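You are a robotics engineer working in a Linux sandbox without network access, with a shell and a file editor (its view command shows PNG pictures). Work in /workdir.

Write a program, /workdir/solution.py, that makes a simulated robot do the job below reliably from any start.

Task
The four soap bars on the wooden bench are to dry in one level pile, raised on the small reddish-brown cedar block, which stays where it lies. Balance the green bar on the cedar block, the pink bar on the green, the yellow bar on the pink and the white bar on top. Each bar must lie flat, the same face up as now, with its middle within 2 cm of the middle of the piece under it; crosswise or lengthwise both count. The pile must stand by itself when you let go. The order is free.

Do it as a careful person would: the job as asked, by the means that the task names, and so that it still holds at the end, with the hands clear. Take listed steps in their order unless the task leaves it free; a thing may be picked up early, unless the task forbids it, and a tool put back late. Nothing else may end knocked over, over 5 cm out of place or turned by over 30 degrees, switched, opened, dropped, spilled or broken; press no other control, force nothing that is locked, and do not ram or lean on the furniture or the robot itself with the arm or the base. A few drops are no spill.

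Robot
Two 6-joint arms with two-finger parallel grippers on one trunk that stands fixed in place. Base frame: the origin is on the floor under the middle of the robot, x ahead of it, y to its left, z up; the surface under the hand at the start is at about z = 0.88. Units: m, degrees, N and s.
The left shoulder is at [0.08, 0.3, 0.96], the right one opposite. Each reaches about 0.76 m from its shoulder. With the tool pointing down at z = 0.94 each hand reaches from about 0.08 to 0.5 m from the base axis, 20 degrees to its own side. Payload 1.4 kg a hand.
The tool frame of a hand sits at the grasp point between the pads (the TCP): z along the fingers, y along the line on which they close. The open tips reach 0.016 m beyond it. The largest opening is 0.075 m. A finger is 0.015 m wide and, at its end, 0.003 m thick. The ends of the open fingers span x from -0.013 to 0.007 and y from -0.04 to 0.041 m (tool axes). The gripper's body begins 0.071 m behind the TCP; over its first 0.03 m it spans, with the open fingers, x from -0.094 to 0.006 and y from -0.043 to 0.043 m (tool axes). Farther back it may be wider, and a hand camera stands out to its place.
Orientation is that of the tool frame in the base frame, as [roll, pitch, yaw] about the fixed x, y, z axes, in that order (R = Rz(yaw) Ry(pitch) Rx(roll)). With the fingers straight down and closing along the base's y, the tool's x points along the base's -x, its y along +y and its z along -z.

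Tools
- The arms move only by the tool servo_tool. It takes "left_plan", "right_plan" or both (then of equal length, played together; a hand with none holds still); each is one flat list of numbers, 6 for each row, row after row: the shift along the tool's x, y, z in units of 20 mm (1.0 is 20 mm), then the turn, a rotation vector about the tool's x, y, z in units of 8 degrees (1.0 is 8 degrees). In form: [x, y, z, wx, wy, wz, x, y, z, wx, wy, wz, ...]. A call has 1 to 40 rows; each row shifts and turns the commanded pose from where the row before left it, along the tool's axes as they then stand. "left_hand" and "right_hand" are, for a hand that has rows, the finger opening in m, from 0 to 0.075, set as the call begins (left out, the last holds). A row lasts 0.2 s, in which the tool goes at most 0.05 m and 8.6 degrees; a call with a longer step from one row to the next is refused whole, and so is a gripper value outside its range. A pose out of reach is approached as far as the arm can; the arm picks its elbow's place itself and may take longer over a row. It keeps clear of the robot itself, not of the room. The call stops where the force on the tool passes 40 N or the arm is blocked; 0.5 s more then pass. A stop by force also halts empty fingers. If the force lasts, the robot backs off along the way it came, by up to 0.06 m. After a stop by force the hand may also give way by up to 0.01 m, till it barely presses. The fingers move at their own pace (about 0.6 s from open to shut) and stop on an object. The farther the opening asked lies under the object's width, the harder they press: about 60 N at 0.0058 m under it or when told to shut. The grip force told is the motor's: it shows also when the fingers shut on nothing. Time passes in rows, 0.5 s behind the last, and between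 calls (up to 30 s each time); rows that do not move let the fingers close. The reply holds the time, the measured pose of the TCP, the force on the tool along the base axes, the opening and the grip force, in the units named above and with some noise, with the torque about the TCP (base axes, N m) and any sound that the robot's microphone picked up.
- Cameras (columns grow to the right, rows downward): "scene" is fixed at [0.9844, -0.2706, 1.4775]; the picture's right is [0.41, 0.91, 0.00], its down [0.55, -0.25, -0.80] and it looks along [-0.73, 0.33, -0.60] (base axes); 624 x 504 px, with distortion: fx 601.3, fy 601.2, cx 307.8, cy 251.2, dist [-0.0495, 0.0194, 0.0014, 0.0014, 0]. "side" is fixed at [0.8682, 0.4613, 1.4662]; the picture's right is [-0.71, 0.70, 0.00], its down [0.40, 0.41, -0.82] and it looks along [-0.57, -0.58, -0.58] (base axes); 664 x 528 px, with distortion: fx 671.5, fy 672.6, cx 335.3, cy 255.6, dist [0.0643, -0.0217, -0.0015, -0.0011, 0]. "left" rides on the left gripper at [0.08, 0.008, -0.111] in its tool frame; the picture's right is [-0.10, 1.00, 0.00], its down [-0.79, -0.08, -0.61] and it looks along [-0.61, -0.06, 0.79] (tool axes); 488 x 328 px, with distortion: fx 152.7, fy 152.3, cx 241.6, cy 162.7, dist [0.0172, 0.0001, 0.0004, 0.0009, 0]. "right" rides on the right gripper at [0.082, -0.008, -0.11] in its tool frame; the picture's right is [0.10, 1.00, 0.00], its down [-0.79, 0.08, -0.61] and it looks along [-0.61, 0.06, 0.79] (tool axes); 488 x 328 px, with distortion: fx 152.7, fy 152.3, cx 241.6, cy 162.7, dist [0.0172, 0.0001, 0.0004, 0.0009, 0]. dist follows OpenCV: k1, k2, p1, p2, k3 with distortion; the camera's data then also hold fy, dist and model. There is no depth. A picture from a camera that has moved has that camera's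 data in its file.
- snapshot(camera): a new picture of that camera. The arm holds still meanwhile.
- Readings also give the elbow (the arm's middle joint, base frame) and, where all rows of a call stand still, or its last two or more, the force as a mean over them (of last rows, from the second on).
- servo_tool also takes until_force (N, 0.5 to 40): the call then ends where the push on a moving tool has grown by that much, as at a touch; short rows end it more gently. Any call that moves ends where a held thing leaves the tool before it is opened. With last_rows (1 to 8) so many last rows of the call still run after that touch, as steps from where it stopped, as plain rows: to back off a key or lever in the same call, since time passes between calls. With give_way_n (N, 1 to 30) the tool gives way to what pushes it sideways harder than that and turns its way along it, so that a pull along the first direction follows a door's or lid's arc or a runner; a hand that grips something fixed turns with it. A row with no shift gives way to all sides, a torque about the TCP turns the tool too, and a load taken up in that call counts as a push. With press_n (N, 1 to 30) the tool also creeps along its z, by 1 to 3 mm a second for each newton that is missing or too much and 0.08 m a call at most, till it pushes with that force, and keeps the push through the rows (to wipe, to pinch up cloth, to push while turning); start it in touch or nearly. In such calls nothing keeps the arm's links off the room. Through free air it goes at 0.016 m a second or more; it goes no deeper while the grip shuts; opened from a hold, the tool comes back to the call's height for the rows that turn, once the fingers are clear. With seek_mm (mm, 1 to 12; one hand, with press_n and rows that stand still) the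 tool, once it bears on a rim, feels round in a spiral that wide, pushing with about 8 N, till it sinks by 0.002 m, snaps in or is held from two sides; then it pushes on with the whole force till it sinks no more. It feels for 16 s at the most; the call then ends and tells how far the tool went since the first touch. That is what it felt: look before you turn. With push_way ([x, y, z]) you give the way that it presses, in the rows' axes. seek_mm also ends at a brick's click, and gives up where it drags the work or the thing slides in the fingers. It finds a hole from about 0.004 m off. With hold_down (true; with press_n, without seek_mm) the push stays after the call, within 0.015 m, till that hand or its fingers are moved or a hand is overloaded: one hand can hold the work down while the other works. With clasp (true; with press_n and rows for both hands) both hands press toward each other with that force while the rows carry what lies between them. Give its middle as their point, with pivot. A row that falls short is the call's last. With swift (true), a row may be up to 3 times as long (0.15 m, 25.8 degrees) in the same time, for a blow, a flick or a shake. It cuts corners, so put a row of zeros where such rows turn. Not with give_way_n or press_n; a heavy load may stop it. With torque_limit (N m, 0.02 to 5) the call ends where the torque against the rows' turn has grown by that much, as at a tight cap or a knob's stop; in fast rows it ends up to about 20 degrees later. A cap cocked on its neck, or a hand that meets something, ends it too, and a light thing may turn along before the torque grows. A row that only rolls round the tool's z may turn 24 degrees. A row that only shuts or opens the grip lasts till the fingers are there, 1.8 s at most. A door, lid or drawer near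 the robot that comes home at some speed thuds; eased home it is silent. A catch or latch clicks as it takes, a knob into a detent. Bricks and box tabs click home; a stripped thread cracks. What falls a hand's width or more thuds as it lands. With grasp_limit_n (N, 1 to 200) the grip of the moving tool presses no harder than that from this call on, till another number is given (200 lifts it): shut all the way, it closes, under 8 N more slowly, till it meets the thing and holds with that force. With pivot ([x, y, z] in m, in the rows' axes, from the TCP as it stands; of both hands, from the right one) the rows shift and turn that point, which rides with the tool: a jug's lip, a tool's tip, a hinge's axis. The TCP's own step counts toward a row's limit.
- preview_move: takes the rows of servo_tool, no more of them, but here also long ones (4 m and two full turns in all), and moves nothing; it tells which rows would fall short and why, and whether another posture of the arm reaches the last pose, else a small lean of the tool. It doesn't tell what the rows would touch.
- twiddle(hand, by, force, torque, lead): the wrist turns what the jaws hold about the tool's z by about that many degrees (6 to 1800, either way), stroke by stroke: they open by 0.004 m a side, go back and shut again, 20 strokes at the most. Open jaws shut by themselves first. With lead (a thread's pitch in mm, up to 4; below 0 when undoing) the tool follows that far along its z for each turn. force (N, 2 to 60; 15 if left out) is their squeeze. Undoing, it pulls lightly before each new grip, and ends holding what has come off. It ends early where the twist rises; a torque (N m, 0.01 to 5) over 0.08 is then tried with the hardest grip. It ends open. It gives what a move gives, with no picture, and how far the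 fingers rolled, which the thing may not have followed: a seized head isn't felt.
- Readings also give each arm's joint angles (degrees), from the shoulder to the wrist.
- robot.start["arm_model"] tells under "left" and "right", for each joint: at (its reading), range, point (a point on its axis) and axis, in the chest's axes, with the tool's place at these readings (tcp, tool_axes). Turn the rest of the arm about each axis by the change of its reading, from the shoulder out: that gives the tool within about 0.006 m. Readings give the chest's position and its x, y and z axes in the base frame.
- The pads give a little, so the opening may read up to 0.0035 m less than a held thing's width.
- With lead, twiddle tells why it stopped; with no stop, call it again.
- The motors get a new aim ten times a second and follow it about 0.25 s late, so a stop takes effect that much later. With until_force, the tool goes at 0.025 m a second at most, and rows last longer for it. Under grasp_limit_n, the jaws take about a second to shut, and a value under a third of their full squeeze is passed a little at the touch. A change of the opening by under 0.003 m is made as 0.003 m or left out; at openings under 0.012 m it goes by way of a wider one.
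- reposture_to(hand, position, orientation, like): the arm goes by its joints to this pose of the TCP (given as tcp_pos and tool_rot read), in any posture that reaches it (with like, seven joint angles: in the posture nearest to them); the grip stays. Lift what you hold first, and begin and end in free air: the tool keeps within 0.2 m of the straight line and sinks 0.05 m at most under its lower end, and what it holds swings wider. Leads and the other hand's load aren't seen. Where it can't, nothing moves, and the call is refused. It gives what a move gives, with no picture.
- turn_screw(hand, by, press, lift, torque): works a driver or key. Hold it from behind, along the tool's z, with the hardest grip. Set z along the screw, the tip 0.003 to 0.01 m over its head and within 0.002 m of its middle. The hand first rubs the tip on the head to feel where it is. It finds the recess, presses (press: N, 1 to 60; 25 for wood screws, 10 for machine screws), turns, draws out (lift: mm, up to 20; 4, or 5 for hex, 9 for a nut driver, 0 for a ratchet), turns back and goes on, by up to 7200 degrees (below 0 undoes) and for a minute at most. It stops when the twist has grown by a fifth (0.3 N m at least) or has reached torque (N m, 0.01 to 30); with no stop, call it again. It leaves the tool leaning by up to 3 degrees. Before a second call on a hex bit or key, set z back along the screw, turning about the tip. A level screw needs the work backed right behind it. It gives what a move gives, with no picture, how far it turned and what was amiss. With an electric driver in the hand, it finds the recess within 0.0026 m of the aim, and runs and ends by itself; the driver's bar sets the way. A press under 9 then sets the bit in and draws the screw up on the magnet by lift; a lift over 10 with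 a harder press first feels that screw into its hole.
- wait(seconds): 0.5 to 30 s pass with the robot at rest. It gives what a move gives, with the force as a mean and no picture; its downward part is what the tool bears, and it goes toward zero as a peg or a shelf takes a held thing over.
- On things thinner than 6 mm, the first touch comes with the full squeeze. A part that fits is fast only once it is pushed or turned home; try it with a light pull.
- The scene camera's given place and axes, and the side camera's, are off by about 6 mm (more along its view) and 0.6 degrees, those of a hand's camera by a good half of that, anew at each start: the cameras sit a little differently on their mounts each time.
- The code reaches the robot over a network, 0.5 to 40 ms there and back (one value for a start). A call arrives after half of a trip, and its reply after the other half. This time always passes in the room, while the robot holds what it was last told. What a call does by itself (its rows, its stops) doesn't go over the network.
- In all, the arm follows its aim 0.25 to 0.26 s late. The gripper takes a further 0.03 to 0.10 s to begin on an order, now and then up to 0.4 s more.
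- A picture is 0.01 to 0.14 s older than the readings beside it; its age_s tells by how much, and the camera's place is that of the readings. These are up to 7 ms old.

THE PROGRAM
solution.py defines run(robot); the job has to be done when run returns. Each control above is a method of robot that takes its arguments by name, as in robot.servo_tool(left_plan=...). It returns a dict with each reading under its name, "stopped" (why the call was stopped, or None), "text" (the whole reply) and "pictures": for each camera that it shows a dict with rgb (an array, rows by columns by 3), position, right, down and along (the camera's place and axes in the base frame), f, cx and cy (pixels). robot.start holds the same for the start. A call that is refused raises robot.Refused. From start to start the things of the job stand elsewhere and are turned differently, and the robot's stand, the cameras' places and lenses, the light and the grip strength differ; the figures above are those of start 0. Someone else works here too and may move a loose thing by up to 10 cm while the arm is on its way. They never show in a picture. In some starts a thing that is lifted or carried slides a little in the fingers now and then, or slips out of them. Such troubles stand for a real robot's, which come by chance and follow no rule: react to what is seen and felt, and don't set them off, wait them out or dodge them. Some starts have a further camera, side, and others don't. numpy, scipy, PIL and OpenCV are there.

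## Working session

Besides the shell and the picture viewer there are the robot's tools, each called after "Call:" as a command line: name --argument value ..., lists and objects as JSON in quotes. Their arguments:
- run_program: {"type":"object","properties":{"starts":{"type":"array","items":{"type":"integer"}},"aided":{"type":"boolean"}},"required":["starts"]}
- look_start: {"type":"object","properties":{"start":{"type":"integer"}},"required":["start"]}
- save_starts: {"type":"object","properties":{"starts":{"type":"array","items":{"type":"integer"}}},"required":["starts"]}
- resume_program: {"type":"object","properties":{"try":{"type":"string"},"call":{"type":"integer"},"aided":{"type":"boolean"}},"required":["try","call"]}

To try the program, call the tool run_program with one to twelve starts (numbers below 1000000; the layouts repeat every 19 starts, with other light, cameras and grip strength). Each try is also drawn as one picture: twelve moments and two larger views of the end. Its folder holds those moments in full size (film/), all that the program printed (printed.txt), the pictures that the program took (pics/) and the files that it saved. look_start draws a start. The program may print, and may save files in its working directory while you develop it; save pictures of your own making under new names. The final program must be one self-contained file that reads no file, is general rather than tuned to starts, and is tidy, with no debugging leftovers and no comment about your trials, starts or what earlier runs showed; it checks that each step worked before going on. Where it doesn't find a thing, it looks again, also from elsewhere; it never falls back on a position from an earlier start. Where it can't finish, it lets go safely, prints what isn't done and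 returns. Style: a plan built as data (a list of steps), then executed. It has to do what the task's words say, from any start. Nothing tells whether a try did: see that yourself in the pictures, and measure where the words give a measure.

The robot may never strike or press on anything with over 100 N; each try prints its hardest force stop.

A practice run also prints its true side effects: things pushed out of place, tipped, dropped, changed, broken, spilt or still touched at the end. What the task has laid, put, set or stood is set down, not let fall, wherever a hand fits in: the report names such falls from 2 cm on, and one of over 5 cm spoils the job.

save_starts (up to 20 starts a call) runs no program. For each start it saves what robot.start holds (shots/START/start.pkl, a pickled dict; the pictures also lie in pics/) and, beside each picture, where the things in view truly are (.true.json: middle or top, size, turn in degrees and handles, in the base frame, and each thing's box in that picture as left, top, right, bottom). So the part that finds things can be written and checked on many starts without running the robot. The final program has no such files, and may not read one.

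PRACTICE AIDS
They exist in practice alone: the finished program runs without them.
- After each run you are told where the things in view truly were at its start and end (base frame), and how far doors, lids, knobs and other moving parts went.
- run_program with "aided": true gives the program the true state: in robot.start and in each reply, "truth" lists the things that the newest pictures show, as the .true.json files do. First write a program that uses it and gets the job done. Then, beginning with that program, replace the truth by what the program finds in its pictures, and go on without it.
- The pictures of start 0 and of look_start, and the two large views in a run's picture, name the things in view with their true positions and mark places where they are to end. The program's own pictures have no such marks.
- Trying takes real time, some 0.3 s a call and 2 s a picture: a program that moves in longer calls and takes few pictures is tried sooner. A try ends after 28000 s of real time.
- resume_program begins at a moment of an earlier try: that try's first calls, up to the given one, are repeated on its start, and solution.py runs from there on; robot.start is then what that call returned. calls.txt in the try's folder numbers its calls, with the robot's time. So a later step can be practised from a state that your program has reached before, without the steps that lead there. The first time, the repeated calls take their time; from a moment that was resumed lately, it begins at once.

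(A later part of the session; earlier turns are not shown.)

Call:
run_program --starts '[5000,5001,5002,5003,5004,5005,5006,5007]'

```text
start 5000: the program ran to its end; ended at 255 s after 193 calls; force stops 0; side effects: none; picture: runs/037_start5000/film.png
truly, at the start (base frame, m): soap bar middle [0.56, -0.172, 0.893], turned -180.0 degrees; cedar block middle [0.501, 0.052, 0.888], turned 178.0 degrees; soap bar middle [0.557, 0.192, 0.893], turned 90.0 degrees; soap bar middle [0.534, -0.074, 0.893], turned -180.0 degrees; soap bar middle [0.44, 0.198, 0.893], turned 90.0 degrees; folded glasses middle [0.657, 0.28, 0.901], turned -80.0 degrees; denim pocket middle [0.664, -0.417, 0.881], its own corners [[0.737, -0.496, 0.881], [0.741, -0.349, 0.881], [0.594, -0.341, 0.883], [0.59, -0.488, 0.881]], 100% lying open; rechargeable battery middle [0.687, 0.404, 0.901], turned -90.0 degrees; rechargeable battery middle [0.687, 0.42, 0.901], turned -90.0 degrees; bobbin winder power switch middle [0.639, 0.525, 0.897], turned to -0.0 degrees (shut 0.0, open 50.0); laundry card middle [0.657, -0.075, 0.88], turned -90.0 degrees; leather tab middle [0.717, -0.2, 0.882], turned -85.0 degrees; bobbin winder middle [0.687, 0.471, 0.922], turned -90.0 degrees; thread spool middle [0.699, 0.455, 0.942], turned 90.0 degrees; iron-on patch middle [0.652, -0.57, 0.881], turned -82.0 degrees; battery drawer middle [0.715, -0.245, 0.723], slid to 0.0 (shut 0.0, open 0.52)
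truly, at the end (base frame, m): soap bar middle [0.503, 0.053, 0.909], turned 178.0 degrees; cedar block middle [0.501, 0.052, 0.888], turned 178.0 degrees; soap bar middle [0.502, 0.051, 0.935], turned 179.0 degrees; soap bar middle [0.503, 0.052, 0.961], turned 179.0 degrees; soap bar middle [0.503, 0.053, 0.987], turned 179.0 degrees; denim pocket middle [0.664, -0.417, 0.881], its own corners [[0.737, -0.496, 0.881], [0.741, -0.349, 0.881], [0.594, -0.341, 0.883], [0.59, -0.488, 0.881]], 100% lying open; bobbin winder power switch middle [0.639, 0.525, 0.897], turned to -0.0 degrees (shut 0.0, open 50.0)
truly, parts that move: bobbin winder power switch turns from 0 (shut) to 50 (open) degrees: -0 at the start, -0 to -0 on the way, -0 at the end; battery drawer slides from 0 (shut) to 520 (open) mm: 0 at the start, 0 to 0 on the way, 0 at the end; battery tester test button slides from 0 (shut) to 3 (open) mm: -0 at the start, -0 to -0 on the way, -0 at the end; button drawer slides from 0 (shut) to 520 (open) mm: 0 at the start, 0 to 0 on the way, 0 at the end; eyelet press lever turns from 0 (shut) to 28 (open) degrees: -0 at the start, -0 to -0 on the way, -0 at the end; bobbin winder spindle turns from 0 (shut) to 360 (open) degrees: -0 at the start, -0 to -0 on the way, -0 at the end
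fake drop white [ 502.1   71.1 1007.3]
Setback: the white bar has slipped out.
The four bars stand on the block.

start 5001: the program ran to its end; ended at 227 s after 169 calls; force stops 0; side effects: none; picture: runs/037_start5001/film.png
truly, at the start (base frame, m): soap bar middle [0.582, -0.171, 0.893], turned -180.0 degrees; cedar block middle [0.557, -0.001, 0.888], turned -61.0 degrees; soap bar middle [0.431, 0.165, 0.893], turned 90.0 degrees; soap bar middle [0.422, -0.169, 0.893], turned -180.0 degrees; soap bar middle [0.366, 0.099, 0.893], turned 90.0 degrees; folded glasses middle [0.657, 0.28, 0.901], turned -80.0 degrees; denim pocket middle [0.664, -0.417, 0.881], its own corners [[0.737, -0.496, 0.881], [0.741, -0.349, 0.881], [0.594, -0.341, 0.883], [0.59, -0.488, 0.881]], 100% lying open; rechargeable battery middle [0.687, 0.404, 0.901], turned -90.0 degrees; rechargeable battery middle [0.687, 0.42, 0.901], turned -90.0 degrees; bobbin winder power switch middle [0.639, 0.525, 0.897], turned to -0.0 degrees (shut 0.0, open 50.0); laundry card middle [0.657, -0.075, 0.88], turned -90.0 degrees; leather tab middle [0.717, -0.2, 0.882], turned -85.0 degrees; bobbin winder middle [0.687, 0.471, 0.922], turned -90.0 degrees; thread spool middle [0.699, 0.455, 0.942], turned 90.0 degrees; iron-on patch middle [0.652, -0.57, 0.881], turned -82.0 degrees; bobbin winder spindle middle [0.692, 0.52, 0.924], turned to -0.0 degrees (shut 0.0, open 360.0)
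truly, at the end (base frame, m): soap bar middle [0.556, 0.0, 0.909], turned -153.0 degrees; cedar block middle [0.557, -0.001, 0.888], turned -61.0 degrees; soap bar middle [0.557, -0.001, 0.935], turned 117.0 degrees; soap bar middle [0.557, -0.001, 0.961], turned -153.0 degrees; soap bar middle [0.558, -0.001, 0.987], turned 27.0 degrees; bobbin winder power switch middle [0.639, 0.525, 0.897], turned to -0.0 degrees (shut 0.0, open 50.0); denim pocket middle [0.664, -0.417, 0.881], its own corners [[0.737, -0.496, 0.881], [0.741, -0.349, 0.881], [0.594, -0.341, 0.883], [0.59, -0.488, 0.881]], 100% lying open; iron-on patch middle [0.652, -0.57, 0.881], turned -82.0 degrees
truly, parts that move: bobbin winder power switch turns from 0 (shut) to 50 (open) degrees: -0 at the start, -0 to -0 on the way, -0 at the end; bobbin winder spindle turns from 0 (shut) to 360 (open) degrees: -0 at the start, -0 to -0 on the way, -0 at the end; battery tester test button slides from 0 (shut) to 3 (open) mm: -0 at the start, -0 to -0 on the way, -0 at the end; eyelet press lever turns from 0 (shut) to 28 (open) degrees: -0 at the start, -0 to -0 on the way, -0 at the end; ultrasonic cleaner start button slides from 0 (shut) to 3 (open) mm: -0 at the start, -0 to -0 on the way, -0 at the end
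Setback: the pink bar has slipped out.
Setback: the white bar has slipped out.
The four bars stand on the block.

start 5002: the program ran to its end; ended at 216 s after 153 calls; force stops 0; side effects: none; picture: runs/037_start5002/film.png
truly, at the start (base frame, m): soap bar middle [0.42, -0.145, 0.893], turned -180.0 degrees; cedar block middle [0.527, -0.023, 0.888], turned -62.0 degrees; soap bar middle [0.481, 0.3, 0.893], turned 90.0 degrees; soap bar middle [0.466, 0.065, 0.893], turned -180.0 degrees; soap bar middle [0.495, 0.193, 0.893], turned 90.0 degrees; folded glasses middle [0.657, 0.33, 0.901], turned -80.0 degrees; denim pocket middle [0.664, -0.367, 0.881], its own corners [[0.737, -0.446, 0.881], [0.741, -0.299, 0.881], [0.594, -0.291, 0.883], [0.59, -0.438, 0.881]], 100% lying open; iron-on patch middle [0.652, -0.52, 0.881], turned -82.0 degrees; rechargeable battery middle [0.687, 0.454, 0.901], turned -90.0 degrees; rechargeable battery middle [0.687, 0.47, 0.901], turned -90.0 degrees; battery tester test button middle [0.669, 0.09, 0.903], slid to -0.0 (shut 0.0, open 0.003); battery tester middle [0.687, 0.11, 0.896], turned -90.0 degrees; bobbin winder power switch middle [0.639, 0.575, 0.897], turned to -0.0 degrees (shut 0.0, open 50.0); leather tab middle [0.717, -0.15, 0.882], turned -85.0 degrees; laundry card middle [0.657, -0.025, 0.88], turned -90.0 degrees; thread spool middle [0.699, 0.505, 0.942], turned 90.0 degrees
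truly, at the end (base frame, m): soap bar middle [0.527, -0.022, 0.909], turned -150.0 degrees; cedar block middle [0.527, -0.023, 0.888], turned -62.0 degrees; soap bar middle [0.524, -0.021, 0.935], turned -61.0 degrees; soap bar middle [0.529, -0.023, 0.961], turned -152.0 degrees; soap bar middle [0.527, -0.025, 0.987], turned 118.0 degrees; iron-on patch middle [0.652, -0.52, 0.881], turned -82.0 degrees; bobbin winder power switch middle [0.639, 0.575, 0.897], turned to -0.0 degrees (shut 0.0, open 50.0); folded glasses middle [0.657, 0.33, 0.901], turned -80.0 degrees; denim pocket middle [0.664, -0.367, 0.881], its own corners [[0.737, -0.446, 0.881], [0.741, -0.299, 0.881], [0.594, -0.291, 0.883], [0.59, -0.438, 0.881]], 100% lying open
truly, parts that move: battery tester test button slides from 0 (shut) to 3 (open) mm: -0 at the start, -0 to -0 on the way, -0 at the end; bobbin winder power switch turns from 0 (shut) to 50 (open) degrees: -0 at the start, -0 to -0 on the way, -0 at the end; bobbin winder spindle turns from 0 (shut) to 360 (open) degrees: -0 at the start, -0 to -0 on the way, -0 at the end
fake drop yellow [517.5 -17.2 981.7]
Setback: the yellow bar has slipped out.
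The four bars stand on the block.

start 5003: the program ran to its end; ended at 204 s after 153 calls; force stops 0; side effects: none; picture: runs/037_start5003/film.png
truly, at the start (base frame, m): soap bar middle [0.53, -0.237, 0.893], turned -180.0 degrees; cedar block middle [0.506, -0.085, 0.888], turned -174.0 degrees; soap bar middle [0.562, 0.11, 0.893], turned 90.0 degrees; soap bar middle [0.402, -0.096, 0.893], turned -180.0 degrees; soap bar middle [0.467, 0.157, 0.893], turned 90.0 degrees; folded glasses middle [0.657, 0.28, 0.901], turned -80.0 degrees; denim pocket middle [0.664, -0.417, 0.881], its own corners [[0.737, -0.496, 0.881], [0.741, -0.349, 0.881], [0.594, -0.341, 0.883], [0.59, -0.488, 0.881]], 100% lying open; rechargeable battery middle [0.687, 0.404, 0.901], turned -90.0 degrees; rechargeable battery middle [0.687, 0.42, 0.901], turned -90.0 degrees; bobbin winder power switch middle [0.639, 0.525, 0.897], turned to -0.0 degrees (shut 0.0, open 50.0); laundry card middle [0.657, -0.075, 0.88], turned -90.0 degrees; bobbin winder middle [0.687, 0.471, 0.922], turned -90.0 degrees; leather tab middle [0.717, -0.2, 0.882], turned -85.0 degrees; thread spool middle [0.699, 0.455, 0.942], turned 90.0 degrees; iron-on patch middle [0.652, -0.57, 0.881], turned -82.0 degrees; bobbin winder spindle middle [0.692, 0.52, 0.924], turned to -0.0 degrees (shut 0.0, open 360.0)
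truly, at the end (base frame, m): soap bar middle [0.506, -0.084, 0.909], turned -173.0 degrees; cedar block middle [0.506, -0.085, 0.888], turned -174.0 degrees; soap bar middle [0.506, -0.087, 0.935], turned 96.0 degrees; soap bar middle [0.506, -0.085, 0.961], turned -175.0 degrees; soap bar middle [0.506, -0.085, 0.987], turned 7.0 degrees; bobbin winder power switch middle [0.639, 0.525, 0.897], turned to -0.0 degrees (shut 0.0, open 50.0); denim pocket middle [0.664, -0.417, 0.881], its own corners [[0.737, -0.496, 0.881], [0.741, -0.349, 0.881], [0.594, -0.341, 0.883], [0.59, -0.488, 0.881]], 100% lying open; iron-on patch middle [0.652, -0.57, 0.881], turned -82.0 degrees; folded glasses middle [0.657, 0.28, 0.901], turned -80.0 degrees
truly, parts that move: bobbin winder power switch turns from 0 (shut) to 50 (open) degrees: -0 at the start, -0 to -0 on the way, -0 at the end; bobbin winder spindle turns from 0 (shut) to 360 (open) degrees: -0 at the start, -0 to -0 on the way, -0 at the end; battery tester test button slides from 0 (shut) to 3 (open) mm: -0 at the start, -0 to -0 on the way, -0 at the end; eyelet press lever turns from 0 (shut) to 28 (open) degrees: -0 at the start, -0 to -0 on the way, -0 at the end
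fake drop white [ 501.9  -72.3 1007.2]
Setback: the white bar has slipped out.
The four bars stand on the block.

start 5004: the program ran to its end; ended at 242 s after 185 calls; force stops 0; side effects: none; picture: runs/037_start5004/film.png
truly, at the start (base frame, m): soap bar middle [0.626, -0.142, 0.893], turned -180.0 degrees; cedar block middle [0.446, -0.057, 0.888], turned -156.0 degrees; soap bar middle [0.496, 0.248, 0.893], turned 90.0 degrees; soap bar middle [0.46, -0.235, 0.893], turned -180.0 degrees; soap bar middle [0.591, 0.098, 0.893], turned 90.0 degrees; folded glasses middle [0.707, 0.28, 0.901], turned -80.0 degrees; denim pocket middle [0.714, -0.417, 0.881], its own corners [[0.787, -0.496, 0.881], [0.791, -0.349, 0.881], [0.644, -0.341, 0.883], [0.64, -0.488, 0.881]], 100% lying open; bobbin winder power switch middle [0.689, 0.525, 0.897], turned to -0.0 degrees (shut 0.0, open 50.0); rechargeable battery middle [0.737, 0.404, 0.901], turned -90.0 degrees; rechargeable battery middle [0.737, 0.42, 0.901], turned -90.0 degrees
truly, at the end (base frame, m): soap bar middle [0.445, -0.062, 0.909], turned -158.0 degrees; cedar block middle [0.446, -0.057, 0.888], turned -156.0 degrees; soap bar middle [0.446, -0.062, 0.935], turned 112.0 degrees; soap bar middle [0.447, -0.06, 0.961], turned -158.0 degrees; soap bar middle [0.448, -0.062, 0.987], turned 112.0 degrees
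truly, parts that move: bobbin winder power switch turns from 0 (shut) to 50 (open) degrees: -0 at the start, -0 to -0 on the way, -0 at the end; battery tester test button slides from 0 (shut) to 3 (open) mm: -0 at the start, -0 to -0 on the way, -0 at the end; ultrasonic cleaner start button slides from 0 (shut) to 3 (open) mm: -0 at the start, -0 to -0 on the way, -0 at the end; eyelet press lever turns from 0 (shut) to 28 (open) degrees: -0 at the start, -0 to -0 on the way, -0 at the end; label printer print button slides from 0 (shut) to 3 (open) mm: -0 at the start, -0 to -0 on the way, -0 at the end; bobbin winder spindle turns from 0 (shut) to 360 (open) degrees: -0 at the start, -0 to -0 on the way, -0 at the end
fake drop pink [477.8  22.3 954.8]
Setback: the pink bar has slipped out.
The four bars stand on the block.

start 5005: the program ran to its end; ended at 205 s after 151 calls; force stops 0; side effects: none; picture: runs/037_start5005/film.png
truly, at the start (base frame, m): soap bar middle [0.583, -0.192, 0.893], turned -180.0 degrees; cedar block middle [0.522, 0.071, 0.888], turned -80.0 degrees; soap bar middle [0.62, 0.141, 0.893], turned 90.0 degrees; soap bar middle [0.452, -0.236, 0.893], turned -180.0 degrees; soap bar middle [0.474, -0.087, 0.893], turned 90.0 degrees; folded glasses middle [0.707, 0.23, 0.901], turned -80.0 degrees; bobbin winder power switch middle [0.689, 0.475, 0.897], turned to -0.0 degrees (shut 0.0, open 50.0); laundry card middle [0.707, -0.125, 0.88], turned -90.0 degrees; denim pocket middle [0.714, -0.467, 0.881], its own corners [[0.787, -0.546, 0.881], [0.791, -0.399, 0.881], [0.644, -0.391, 0.883], [0.64, -0.538, 0.881]], 100% lying open
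truly, at the end (base frame, m): soap bar middle [0.525, 0.072, 0.909], turned -168.0 degrees; cedar block middle [0.522, 0.071, 0.888], turned -80.0 degrees; soap bar middle [0.523, 0.07, 0.935], turned -168.0 degrees; soap bar middle [0.523, 0.071, 0.961], turned -168.0 degrees; soap bar middle [0.524, 0.072, 0.987], turned 12.0 degrees
truly, parts that move: bobbin winder power switch turns from 0 (shut) to 50 (open) degrees: -0 at the start, -0 to -0 on the way, -0 at the end; battery tester test button slides from 0 (shut) to 3 (open) mm: -0 at the start, -0 to -0 on the way, -0 at the end; bobbin winder spindle turns from 0 (shut) to 360 (open) degrees: -0 at the start, -0 to -0 on the way, -0 at the end; ultrasonic cleaner start button slides from 0 (shut) to 3 (open) mm: -0 at the start, -0 to -0 on the way, -0 at the end; eyelet press lever turns from 0 (shut) to 28 (open) degrees: -0 at the start, -0 to -0 on the way, -0 at the end; label printer print button slides from 0 (shut) to 3 (open) mm: -0 at the start, -0 to -0 on the way, -0 at the end; battery drawer slides from 0 (shut) to 520 (open) mm: 0 at the start, 0 to 0 on the way, 0 at the end
fake drop pink [559.1 196.3 936. ]
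Setback: the pink bar has slipped out.
The four bars stand on the block.

start 5006: the program ran to its end; ended at 235 s after 182 calls; force stops 0; side effects: none; picture: runs/037_start5006/film.png
truly, at the start (base frame, m): soap bar middle [0.556, -0.054, 0.893], turned -180.0 degrees; cedar block middle [0.553, 0.024, 0.888], turned -101.0 degrees; soap bar middle [0.542, 0.236, 0.893], turned 90.0 degrees; soap bar middle [0.355, -0.128, 0.893], turned -180.0 degrees; soap bar middle [0.396, 0.06, 0.893], turned 90.0 degrees; folded glasses middle [0.657, 0.28, 0.901], turned -80.0 degrees; denim pocket middle [0.664, -0.417, 0.881], its own corners [[0.737, -0.496, 0.881], [0.741, -0.349, 0.881], [0.594, -0.341, 0.883], [0.59, -0.488, 0.881]], 100% lying open; bobbin winder power switch middle [0.639, 0.525, 0.897], turned to -0.0 degrees (shut 0.0, open 50.0); laundry card middle [0.657, -0.075, 0.88], turned -90.0 degrees; leather tab middle [0.717, -0.2, 0.882], turned -85.0 degrees; bobbin winder middle [0.687, 0.471, 0.922], turned -90.0 degrees; thread spool middle [0.699, 0.455, 0.942], turned 90.0 degrees; iron-on patch middle [0.652, -0.57, 0.881], turned -82.0 degrees; bobbin winder spindle middle [0.692, 0.52, 0.924], turned to -0.0 degrees (shut 0.0, open 360.0)
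truly, at the end (base frame, m): soap bar middle [0.556, 0.026, 0.909], turned 169.0 degrees; cedar block middle [0.553, 0.024, 0.888], turned -101.0 degrees; soap bar middle [0.555, 0.026, 0.935], turned 169.0 degrees; soap bar middle [0.555, 0.026, 0.961], turned 169.0 degrees; soap bar middle [0.554, 0.024, 0.987], turned 168.0 degrees; denim pocket middle [0.664, -0.417, 0.881], its own corners [[0.737, -0.496, 0.881], [0.741, -0.349, 0.881], [0.594, -0.341, 0.883], [0.59, -0.488, 0.881]], 100% lying open
truly, parts that move: bobbin winder power switch turns from 0 (shut) to 50 (open) degrees: -0 at the start, -0 to -0 on the way, -0 at the end; bobbin winder spindle turns from 0 (shut) to 360 (open) degrees: -0 at the start, -0 to -0 on the way, -0 at the end; battery tester test button slides from 0 (shut) to 3 (open) mm: -0 at the start, -0 to -0 on the way, -0 at the end; sewing machine power switch turns from 0 (shut) to 50 (open) degrees: -0 at the start, -0 to -0 on the way, -0 at the end; ultrasonic cleaner start button slides from 0 (shut) to 3 (open) mm: -0 at the start, -0 to -0 on the way, -0 at the end; sewing machine stitch length dial turns from 0 (shut) to 120 (open) degrees: 0 at the start, 0 to 0 on the way, 0 at the end; eyelet press lever turns from 0 (shut) to 28 (open) degrees: -0 at the start, -0 to -0 on the way, -0 at the end; battery drawer slides from 0 (shut) to 520 (open) mm: 0 at the start, 0 to 0 on the way, 0 at the end
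fake drop pink [541.4 228.  935. ]
Setback: the pink bar has slipped out.
The four bars stand on the block.

start 5007: the program ran to its end; ended at 345 s after 240 calls; force stops 0; side effects: none; picture: runs/037_start5007/film.png
truly, at the start (base frame, m): soap bar middle [0.535, -0.12, 0.893], turned -180.0 degrees; cedar block middle [0.547, -0.041, 0.888], turned -26.0 degrees; soap bar middle [0.568, 0.228, 0.893], turned 90.0 degrees; soap bar middle [0.435, -0.063, 0.893], turned -180.0 degrees; soap bar middle [0.494, 0.049, 0.893], turned 90.0 degrees; folded glasses middle [0.657, 0.28, 0.901], turned -80.0 degrees; denim pocket middle [0.664, -0.417, 0.881], its own corners [[0.737, -0.496, 0.881], [0.741, -0.349, 0.881], [0.594, -0.341, 0.883], [0.59, -0.488, 0.881]], 100% lying open; rechargeable battery middle [0.687, 0.404, 0.901], turned -90.0 degrees; rechargeable battery middle [0.687, 0.42, 0.901], turned -90.0 degrees; bobbin winder power switch middle [0.639, 0.525, 0.897], turned to -0.0 degrees (shut 0.0, open 50.0); laundry card middle [0.657, -0.075, 0.88], turned -90.0 degrees; bobbin winder middle [0.687, 0.471, 0.922], turned -90.0 degrees; thread spool middle [0.699, 0.455, 0.942], turned 90.0 degrees; leather tab middle [0.717, -0.2, 0.882], turned -85.0 degrees; iron-on patch middle [0.652, -0.57, 0.881], turned -82.0 degrees; bobbin winder spindle middle [0.692, 0.52, 0.924], turned to -0.0 degrees (shut 0.0, open 360.0)
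truly, at the end (base frame, m): soap bar middle [0.547, -0.041, 0.909], turned -115.0 degrees; cedar block middle [0.547, -0.041, 0.888], turned -26.0 degrees; soap bar middle [0.551, -0.043, 0.935], turned 154.0 degrees; soap bar middle [0.548, -0.045, 0.961], turned -117.0 degrees; soap bar middle [0.548, -0.045, 0.987], turned 63.0 degrees; bobbin winder power switch middle [0.639, 0.525, 0.897], turned to -0.0 degrees (shut 0.0, open 50.0); denim pocket middle [0.664, -0.417, 0.881], its own corners [[0.737, -0.496, 0.881], [0.741, -0.349, 0.881], [0.594, -0.341, 0.883], [0.59, -0.488, 0.881]], 100% lying open; iron-on patch middle [0.652, -0.57, 0.881], turned -82.0 degrees; folded glasses middle [0.657, 0.28, 0.901], turned -80.0 degrees
truly, parts that move: bobbin winder power switch turns from 0 (shut) to 50 (open) degrees: -0 at the start, -0 to -0 on the way, -0 at the end; bobbin winder spindle turns from 0 (shut) to 360 (open) degrees: -0 at the start, -0 to -0 on the way, -0 at the end; battery tester test button slides from 0 (shut) to 3 (open) mm: -0 at the start, -0 to -0 on the way, -0 at the end; eyelet press lever turns from 0 (shut) to 28 (open) degrees: -0 at the start, -0 to -0 on the way, -0 at the end; ultrasonic cleaner start button slides from 0 (shut) to 3 (open) mm: -0 at the start, -0 to -0 on the way, -0 at the end
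Setback: the pink bar has slipped out.
fake drop white [ 527.7   -9.6 1011.4]
Setback: the white bar has slipped out.
The four bars stand on the block.
```

```bash
cd /workdir; sed -i 's/^FAKE, NOSIDE = .*/FAKE, NOSIDE = "drop", 1/' src/z_debug.py; ./build.sh
```

```text
1798 solution.py
```

Call:
run_program --starts '[5024,5085,5091,5064,5039,5077]'

```text
start 5024: the program ran to its end; ended at 329 s after 207 calls; force stops 0; side effects: none; picture: runs/038_start5024/film.png
truly, at the start (base frame, m): soap bar middle [0.583, -0.192, 0.893], turned -180.0 degrees; cedar block middle [0.522, 0.071, 0.888], turned -80.0 degrees; soap bar middle [0.62, 0.141, 0.893], turned 90.0 degrees; soap bar middle [0.452, -0.236, 0.893], turned -180.0 degrees; soap bar middle [0.474, -0.087, 0.893], turned 90.0 degrees; folded glasses middle [0.707, 0.23, 0.901], turned -80.0 degrees; bobbin winder power switch middle [0.689, 0.475, 0.897], turned to -0.0 degrees (shut 0.0, open 50.0); rechargeable battery middle [0.737, 0.354, 0.901], turned -90.0 degrees; laundry card middle [0.707, -0.125, 0.88], turned -90.0 degrees; rechargeable battery middle [0.737, 0.37, 0.901], turned -90.0 degrees; denim pocket middle [0.714, -0.467, 0.881], its own corners [[0.787, -0.546, 0.881], [0.791, -0.399, 0.881], [0.644, -0.391, 0.883], [0.64, -0.538, 0.881]], 100% lying open
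truly, at the end (base frame, m): soap bar middle [0.523, 0.071, 0.909], turned -169.0 degrees; cedar block middle [0.522, 0.071, 0.888], turned -80.0 degrees; soap bar middle [0.522, 0.071, 0.935], turned -169.0 degrees; soap bar middle [0.522, 0.073, 0.961], turned -168.0 degrees; soap bar middle [0.52, 0.072, 0.987], turned 13.0 degrees
truly, parts that move: bobbin winder power switch turns from 0 (shut) to 50 (open) degrees: -0 at the start, -0 to -0 on the way, -0 at the end; battery tester test button slides from 0 (shut) to 3 (open) mm: -0 at the start, -0 to -0 on the way, -0 at the end; bobbin winder spindle turns from 0 (shut) to 360 (open) degrees: -0 at the start, -0 to -0 on the way, -0 at the end; eyelet press lever turns from 0 (shut) to 28 (open) degrees: -0 at the start, -0 to -0 on the way, -0 at the end; label printer print button slides from 0 (shut) to 3 (open) mm: -0 at the start, -0 to -0 on the way, -0 at the end; battery drawer slides from 0 (shut) to 520 (open) mm: 0 at the start, 0 to 0 on the way, 0 at the end
fake drop white [ 508.8   37.9 1010.3]
Setback: the white bar has slipped out.
The four bars stand on the block.

start 5085: the program ran to its end; ended at 259 s after 163 calls; force stops 0; side effects: none; picture: runs/038_start5085/film.png
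truly, at the start (base frame, m): soap bar middle [0.494, -0.209, 0.893], turned -180.0 degrees; cedar block middle [0.568, -0.007, 0.888], turned 124.0 degrees; soap bar middle [0.591, 0.116, 0.893], turned 90.0 degrees; soap bar middle [0.401, -0.007, 0.893], turned -180.0 degrees; soap bar middle [0.472, 0.147, 0.893], turned 90.0 degrees; folded glasses middle [0.657, 0.28, 0.901], turned -80.0 degrees; denim pocket middle [0.664, -0.417, 0.881], its own corners [[0.737, -0.496, 0.881], [0.741, -0.349, 0.881], [0.594, -0.341, 0.883], [0.59, -0.488, 0.881]], 100% lying open; rechargeable battery middle [0.687, 0.404, 0.901], turned -90.0 degrees; rechargeable battery middle [0.687, 0.42, 0.901], turned -90.0 degrees; bobbin winder power switch middle [0.639, 0.525, 0.897], turned to -0.0 degrees (shut 0.0, open 50.0); laundry card middle [0.657, -0.075, 0.88], turned -90.0 degrees; bobbin winder middle [0.687, 0.471, 0.922], turned -90.0 degrees; leather tab middle [0.717, -0.2, 0.882], turned -85.0 degrees; thread spool middle [0.699, 0.455, 0.942], turned 90.0 degrees; iron-on patch middle [0.652, -0.57, 0.881], turned -82.0 degrees; bobbin winder spindle middle [0.692, 0.52, 0.924], turned to -0.0 degrees (shut 0.0, open 360.0)
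truly, at the end (base frame, m): soap bar middle [0.568, -0.006, 0.909], turned -145.0 degrees; cedar block middle [0.568, -0.007, 0.888], turned 124.0 degrees; soap bar middle [0.569, -0.006, 0.935], turned 123.0 degrees; soap bar middle [0.568, -0.007, 0.961], turned -146.0 degrees; soap bar middle [0.568, -0.005, 0.987], turned 124.0 degrees; bobbin winder power switch middle [0.639, 0.525, 0.897], turned to -0.0 degrees (shut 0.0, open 50.0); denim pocket middle [0.664, -0.417, 0.881], its own corners [[0.737, -0.496, 0.881], [0.741, -0.349, 0.881], [0.594, -0.341, 0.883], [0.59, -0.488, 0.881]], 100% lying open; iron-on patch middle [0.652, -0.57, 0.881], turned -82.0 degrees; folded glasses middle [0.657, 0.28, 0.901], turned -80.0 degrees
truly, parts that move: bobbin winder power switch turns from 0 (shut) to 50 (open) degrees: -0 at the start, -0 to -0 on the way, -0 at the end; bobbin winder spindle turns from 0 (shut) to 360 (open) degrees: -0 at the start, -0 to -0 on the way, -0 at the end; battery tester test button slides from 0 (shut) to 3 (open) mm: -0 at the start, -0 to -0 on the way, -0 at the end; ultrasonic cleaner start button slides from 0 (shut) to 3 (open) mm: -0 at the start, -0 to -0 on the way, -0 at the end; eyelet press lever turns from 0 (shut) to 28 (open) degrees: -0 at the start, -0 to -0 on the way, -0 at the end
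fake drop white [ 555.9    5.2 1002.8]
The four bars stand on the block.

start 5091: the program ran to its end; ended at 367 s after 253 calls; force stops 0; side effects: none; picture: runs/038_start5091/film.png
truly, at the start (base frame, m): soap bar middle [0.5, -0.137, 0.893], turned -180.0 degrees; cedar block middle [0.471, 0.035, 0.888], turned 54.0 degrees; soap bar middle [0.572, 0.09, 0.893], turned 90.0 degrees; soap bar middle [0.359, -0.064, 0.893], turned -180.0 degrees; soap bar middle [0.382, 0.276, 0.893], turned 90.0 degrees; folded glasses middle [0.657, 0.33, 0.901], turned -80.0 degrees; denim pocket middle [0.664, -0.367, 0.881], its own corners [[0.737, -0.446, 0.881], [0.741, -0.299, 0.881], [0.594, -0.291, 0.883], [0.59, -0.438, 0.881]], 100% lying open; iron-on patch middle [0.652, -0.52, 0.881], turned -82.0 degrees; rechargeable battery middle [0.687, 0.454, 0.901], turned -90.0 degrees; rechargeable battery middle [0.687, 0.47, 0.901], turned -90.0 degrees; battery tester test button middle [0.669, 0.09, 0.903], slid to -0.0 (shut 0.0, open 0.003); battery tester middle [0.687, 0.11, 0.896], turned -90.0 degrees; bobbin winder power switch middle [0.639, 0.575, 0.897], turned to -0.0 degrees (shut 0.0, open 50.0); leather tab middle [0.717, -0.15, 0.882], turned -85.0 degrees; laundry card middle [0.657, -0.025, 0.88], turned -90.0 degrees; thread spool middle [0.699, 0.505, 0.942], turned 90.0 degrees
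truly, at the end (base frame, m): soap bar middle [0.472, 0.035, 0.909], turned 144.0 degrees; cedar block middle [0.471, 0.035, 0.888], turned 54.0 degrees; soap bar middle [0.472, 0.034, 0.935], turned 144.0 degrees; soap bar middle [0.473, 0.035, 0.961], turned 144.0 degrees; soap bar middle [0.473, 0.034, 0.987], turned -35.0 degrees; bobbin winder power switch middle [0.639, 0.575, 0.897], turned to -0.0 degrees (shut 0.0, open 50.0); folded glasses middle [0.657, 0.33, 0.901], turned -80.0 degrees; iron-on patch middle [0.652, -0.52, 0.881], turned -82.0 degrees; denim pocket middle [0.664, -0.367, 0.881], its own corners [[0.737, -0.446, 0.881], [0.741, -0.299, 0.881], [0.594, -0.291, 0.883], [0.59, -0.438, 0.881]], 100% lying open
truly, parts that move: battery tester test button slides from 0 (shut) to 3 (open) mm: -0 at the start, -0 to -0 on the way, -0 at the end; bobbin winder power switch turns from 0 (shut) to 50 (open) degrees: -0 at the start, -0 to -0 on the way, -0 at the end; eyelet press lever turns from 0 (shut) to 28 (open) degrees: -0 at the start, -0 to -0 on the way, -0 at the end; ultrasonic cleaner start button slides from 0 (shut) to 3 (open) mm: -0 at the start, -0 to -0 on the way, -0 at the end; battery drawer slides from 0 (shut) to 520 (open) mm: 0 at the start, 0 to 0 on the way, 0 at the end; bobbin winder spindle turns from 0 (shut) to 360 (open) degrees: -0 at the start, -0 to -0 on the way, -0 at the end
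fake drop yellow [427.6  -0.2 982.9]
Setback: the yellow bar has slipped out.
Setback: the white bar has slipped out.
The four bars stand on the block.

start 5064: the program ran to its end; ended at 348 s after 213 calls; force stops 0; side effects: none; picture: runs/038_start5064/film.png
truly, at the start (base frame, m): soap bar middle [0.535, -0.12, 0.893], turned -180.0 degrees; cedar block middle [0.547, -0.041, 0.888], turned -26.0 degrees; soap bar middle [0.568, 0.228, 0.893], turned 90.0 degrees; soap bar middle [0.435, -0.063, 0.893], turned -180.0 degrees; soap bar middle [0.494, 0.049, 0.893], turned 90.0 degrees; folded glasses middle [0.657, 0.28, 0.901], turned -80.0 degrees; denim pocket middle [0.664, -0.417, 0.881], its own corners [[0.737, -0.496, 0.881], [0.741, -0.349, 0.881], [0.594, -0.341, 0.883], [0.59, -0.488, 0.881]], 100% lying open; rechargeable battery middle [0.687, 0.404, 0.901], turned -90.0 degrees; rechargeable battery middle [0.687, 0.42, 0.901], turned -90.0 degrees; bobbin winder power switch middle [0.639, 0.525, 0.897], turned to -0.0 degrees (shut 0.0, open 50.0); laundry card middle [0.657, -0.075, 0.88], turned -90.0 degrees; bobbin winder middle [0.687, 0.471, 0.922], turned -90.0 degrees; thread spool middle [0.699, 0.455, 0.942], turned 90.0 degrees; leather tab middle [0.717, -0.2, 0.882], turned -85.0 degrees; iron-on patch middle [0.652, -0.57, 0.881], turned -82.0 degrees; bobbin winder spindle middle [0.692, 0.52, 0.924], turned to -0.0 degrees (shut 0.0, open 360.0)
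truly, at the end (base frame, m): soap bar middle [0.547, -0.042, 0.909], turned -118.0 degrees; cedar block middle [0.547, -0.041, 0.888], turned -26.0 degrees; soap bar middle [0.549, -0.04, 0.935], turned 152.0 degrees; soap bar middle [0.549, -0.041, 0.961], turned 62.0 degrees; soap bar middle [0.549, -0.041, 0.987], turned 151.0 degrees; bobbin winder power switch middle [0.639, 0.525, 0.897], turned to -0.0 degrees (shut 0.0, open 50.0); denim pocket middle [0.664, -0.417, 0.881], its own corners [[0.737, -0.496, 0.881], [0.741, -0.349, 0.881], [0.594, -0.341, 0.883], [0.59, -0.488, 0.881]], 100% lying open; folded glasses middle [0.657, 0.28, 0.901], turned -80.0 degrees; iron-on patch middle [0.652, -0.57, 0.881], turned -82.0 degrees
truly, parts that move: bobbin winder power switch turns from 0 (shut) to 50 (open) degrees: -0 at the start, -0 to -0 on the way, -0 at the end; bobbin winder spindle turns from 0 (shut) to 360 (open) degrees: -0 at the start, -0 to -0 on the way, -0 at the end; battery tester test button slides from 0 (shut) to 3 (open) mm: -0 at the start, -0 to -0 on the way, -0 at the end; eyelet press lever turns from 0 (shut) to 28 (open) degrees: -0 at the start, -0 to -0 on the way, -0 at the end; label printer print button slides from 0 (shut) to 3 (open) mm: -0 at the start, -0 to -0 on the way, -0 at the end; ultrasonic cleaner start button slides from 0 (shut) to 3 (open) mm: -0 at the start, -0 to -0 on the way, -0 at the end; battery drawer slides from 0 (shut) to 520 (open) mm: 0 at the start, 0 to 0 on the way, 0 at the end
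fake drop yellow [508.4 -39.4 975.4]
Setback: the yellow bar has slipped out.
The four bars stand on the block.

start 5039: the program ran to its end; ended at 313 s after 191 calls; force stops 0; side effects: none; picture: runs/038_start5039/film.png
truly, at the start (base frame, m): soap bar middle [0.582, -0.171, 0.893], turned -180.0 degrees; cedar block middle [0.557, -0.001, 0.888], turned -61.0 degrees; soap bar middle [0.431, 0.165, 0.893], turned 90.0 degrees; soap bar middle [0.422, -0.169, 0.893], turned -180.0 degrees; soap bar middle [0.366, 0.099, 0.893], turned 90.0 degrees; folded glasses middle [0.657, 0.28, 0.901], turned -80.0 degrees; denim pocket middle [0.664, -0.417, 0.881], its own corners [[0.737, -0.496, 0.881], [0.741, -0.349, 0.881], [0.594, -0.341, 0.883], [0.59, -0.488, 0.881]], 100% lying open; rechargeable battery middle [0.687, 0.404, 0.901], turned -90.0 degrees; rechargeable battery middle [0.687, 0.42, 0.901], turned -90.0 degrees; bobbin winder power switch middle [0.639, 0.525, 0.897], turned to -0.0 degrees (shut 0.0, open 50.0); laundry card middle [0.657, -0.075, 0.88], turned -90.0 degrees; bobbin winder middle [0.687, 0.471, 0.922], turned -90.0 degrees; leather tab middle [0.717, -0.2, 0.882], turned -85.0 degrees; thread spool middle [0.699, 0.455, 0.942], turned 90.0 degrees; iron-on patch middle [0.652, -0.57, 0.881], turned -82.0 degrees; bobbin winder spindle middle [0.692, 0.52, 0.924], turned to -0.0 degrees (shut 0.0, open 360.0)
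truly, at the end (base frame, m): soap bar middle [0.558, 0.0, 0.909], turned -149.0 degrees; cedar block middle [0.557, -0.001, 0.888], turned -61.0 degrees; soap bar middle [0.56, -0.003, 0.935], turned 120.0 degrees; soap bar middle [0.558, -0.003, 0.961], turned -60.0 degrees; soap bar middle [0.558, -0.002, 0.987], turned 30.0 degrees; bobbin winder power switch middle [0.639, 0.525, 0.897], turned to -0.0 degrees (shut 0.0, open 50.0); denim pocket middle [0.664, -0.417, 0.881], its own corners [[0.737, -0.496, 0.881], [0.741, -0.349, 0.881], [0.594, -0.341, 0.883], [0.59, -0.488, 0.881]], 100% lying open; iron-on patch middle [0.652, -0.57, 0.881], turned -82.0 degrees
truly, parts that move: bobbin winder power switch turns from 0 (shut) to 50 (open) degrees: -0 at the start, -0 to -0 on the way, -0 at the end; bobbin winder spindle turns from 0 (shut) to 360 (open) degrees: -0 at the start, -0 to -0 on the way, -0 at the end; battery tester test button slides from 0 (shut) to 3 (open) mm: -0 at the start, -0 to -0 on the way, -0 at the end; eyelet press lever turns from 0 (shut) to 28 (open) degrees: -0 at the start, -0 to -0 on the way, -0 at the end; ultrasonic cleaner start button slides from 0 (shut) to 3 (open) mm: -0 at the start, -0 to -0 on the way, -0 at the end
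fake drop yellow [532.3 -43.4 981. ]
Setback: the yellow bar has slipped out.
Setback: the yellow bar lies on its other face.
The four bars stand on the block.

start 5077: the program ran to its end; ended at 319 s after 209 calls; force stops 0; side effects: none; picture: runs/038_start5077/film.png
truly, at the start (base frame, m): soap bar middle [0.582, -0.171, 0.893], turned -180.0 degrees; cedar block middle [0.557, -0.001, 0.888], turned -61.0 degrees; soap bar middle [0.431, 0.165, 0.893], turned 90.0 degrees; soap bar middle [0.422, -0.169, 0.893], turned -180.0 degrees; soap bar middle [0.366, 0.099, 0.893], turned 90.0 degrees; folded glasses middle [0.657, 0.28, 0.901], turned -80.0 degrees; denim pocket middle [0.664, -0.417, 0.881], its own corners [[0.737, -0.496, 0.881], [0.741, -0.349, 0.881], [0.594, -0.341, 0.883], [0.59, -0.488, 0.881]], 100% lying open; rechargeable battery middle [0.687, 0.404, 0.901], turned -90.0 degrees; rechargeable battery middle [0.687, 0.42, 0.901], turned -90.0 degrees; bobbin winder power switch middle [0.639, 0.525, 0.897], turned to -0.0 degrees (shut 0.0, open 50.0); laundry card middle [0.657, -0.075, 0.88], turned -90.0 degrees; leather tab middle [0.717, -0.2, 0.882], turned -85.0 degrees; bobbin winder middle [0.687, 0.471, 0.922], turned -90.0 degrees; thread spool middle [0.699, 0.455, 0.942], turned 90.0 degrees; iron-on patch middle [0.652, -0.57, 0.881], turned -82.0 degrees; bobbin winder spindle middle [0.692, 0.52, 0.924], turned to -0.0 degrees (shut 0.0, open 360.0)
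truly, at the end (base frame, m): soap bar middle [0.559, -0.001, 0.909], turned -151.0 degrees; cedar block middle [0.557, -0.003, 0.888], turned -64.0 degrees; soap bar middle [0.56, -0.001, 0.935], turned 29.0 degrees; soap bar middle [0.559, -0.001, 0.961], turned -151.0 degrees; soap bar middle [0.558, -0.002, 0.987], turned 29.0 degrees; bobbin winder power switch middle [0.639, 0.525, 0.897], turned to -0.0 degrees (shut 0.0, open 50.0); denim pocket middle [0.664, -0.417, 0.881], its own corners [[0.737, -0.496, 0.881], [0.741, -0.349, 0.881], [0.594, -0.341, 0.883], [0.59, -0.488, 0.881]], 100% lying open; iron-on patch middle [0.652, -0.57, 0.881], turned -82.0 degrees
truly, parts that move: bobbin winder power switch turns from 0 (shut) to 50 (open) degrees: -0 at the start, -0 to -0 on the way, -0 at the end; bobbin winder spindle turns from 0 (shut) to 360 (open) degrees: -0 at the start, -0 to -0 on the way, -0 at the end; battery tester test button slides from 0 (shut) to 3 (open) mm: -0 at the start, -0 to -0 on the way, -0 at the end; eyelet press lever turns from 0 (shut) to 28 (open) degrees: -0 at the start, -0 to -0 on the way, -0 at the end; ultrasonic cleaner start button slides from 0 (shut) to 3 (open) mm: -0 at the start, -0 to -0 on the way, -0 at the end
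fake drop pink [548.   25.1 952.4]
Setback: the pink bar has slipped out.
Setback: the pink bar has slipped out.
The four bars stand on the block.
```

```bash
cd /workdir; grep -E "PLAN|SETBACK|FAKE|NEW|STOP" runs/038_start5039/log.txt | cut -c1-200; tail -2 runs/038_start5039/log.txt | cut -c1-200; echo; grep -A8 "FAKE" runs/038_start5085/log.txt | cut -c1-200; for s in 5024 5085 5091 5064 5077; do echo $s $(grep -c LOOK_FROM runs/038_start$s/log.txt) lookouts; done; cat endm.py | head -30
```

```text
  see v001 scene t=0 c0.69 g1.00 p0.97 y1.00 w0.83 NEW-cedar[556.5   6.  888. ] NEW-green[ 581.4 -164.   893. ] NEW-pink[430.8 176.8 893. ] NEW-yellow[ 421.4 -160.3  893. ] NEW-white[364.9 110.8 893. 
  see v003 left t=14 p1.00 w1.00 dtool [2.2 3.8 1.4] NEW-cedar[558.2  -1.  888. ] NEW-green[ 583.5 -170.1  893. ] NEW-pink[432.6 167.2 893. ] NEW-yellow[ 423.8 -167.5  893. ] NEW-white[367.8 101.3 893
PLAN gR35^ pL40^ yR40^ wR40^
FAKE DROP
SETBACK the yellow bar has slipped out
  see v041 scene t=149 p0.80 w0.78 y1.00 NEW-yellow[449.  -82.9 893. ] faces g+ p+ y? w+
PLAN yR40^ wR40^
SETBACK the yellow bar lies on its other face
PLAN yR50>t
  see v063 scene t=227 p0.98 w0.78 y0.98 NEW-yellow[417.9 -82.2 893. ] faces g+ p+ y? w+
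PLAN yL45^ wR40^
PLAN
PLAN
#191 FREE_HANDS

FAKE DROP
  jaws 0.075 -> 0.0747 0.0
  jaws 0.0 -> 0.0513 27.0
  go l n=14 by [  2.3 -11.9   6.7] err [-0.4 -0.9 -0.9] qerr [ -8  44 -72  62   5  -7] F [-7.3  3.3 -3.8]
  see v070 left t=242 y0.06 w0.16 dtool [-2.5 -0.8  0. ] held [ 559.4  -11.3 1006.7] slant 1.4 inhand [ 1.  -0.1 12.4] faces g+ p+ y+ w+
  see v071 scene t=242  held [ 559.4  -11.3 1006.7] slant 1.4 inhand [ 1.  -0.1 12.4] faces g+ p+ y+ w+
  go l n=1 by [ 4.   1.2 -5.6] err [ 0.9 -0.2  1.3] qerr [ -6  19 -58  25 -36 -19] F [-1.7  0.7 -1.3]
  see v072 left t=244 y0.77 w0.72 dtool [-1.2 -1.7  0.3] held [562.2 -10.4 988.1] slant 2.6 inhand [13.2 -0.1 20.7] faces g+ p+ y+ w+
  go l n=1 by [ 1.8 -0.4  9.2] err [ 0.9  0.5 -0.6] qerr [  3  -5  28 -33 -19   2] F [-7.5  4.  -4.3]
5024 11 lookouts
5085 7 lookouts
5091 6 lookouts
5064 9 lookouts
5077 7 lookouts
import glob,json,cv2,numpy as np,re,sys
B={100:(.527,-.023),101:(.506,-.085),102:(.446,-.057),103:(.522,.071),104:(.553,.024),105:(.547,-.041),106:(.589,.019),107:(.568,-.007),108:(.454,.042),109:(.554,-.03),110:(.586,.095),111:(.602,.029),112:(.473,.137),113:(.471,.035),114:(.461,-.017),115:(.584,.098),116:(.491,-.081),117:(.501,.052),118:(.557,-.001)}
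T=[]
for s,(x,y) in B.items():
    d=glob.glob(f'runs/02[45]_start{s}')[0]
    f=sorted(glob.glob(d+'/pics/*_side.png') or glob.glob(d+'/pics/*_scene.png'))[-1]
    j=json.load(open(f[:-3]+'json'));im=cv2.imread(f)
    p=np.array([x,y,.945])-j['position'];z=p@j['along'];u=j['cx']+j['f']*(p@j['right'])/z;v=j['cy']+j['f']*(p@j['down'])/z
    c=cv2.resize(cv2.getRectSubPix(im,(130,150),(u,v)),None,fx=1.9,fy=1.9,interpolation=cv2.INTER_CUBIC)
    cv2.putText(c,'%d %s'%(s,f.split('_')[-1][:-4]),(3,14),0,.5,(255,255,0));T.append(c)
T.append(T[0]*0);T.append(T[0]*0)
cv2.imwrite('m.png',np.vstack([np.hstack(T[i:i+7]) for i in range(0,21,7)]))
```

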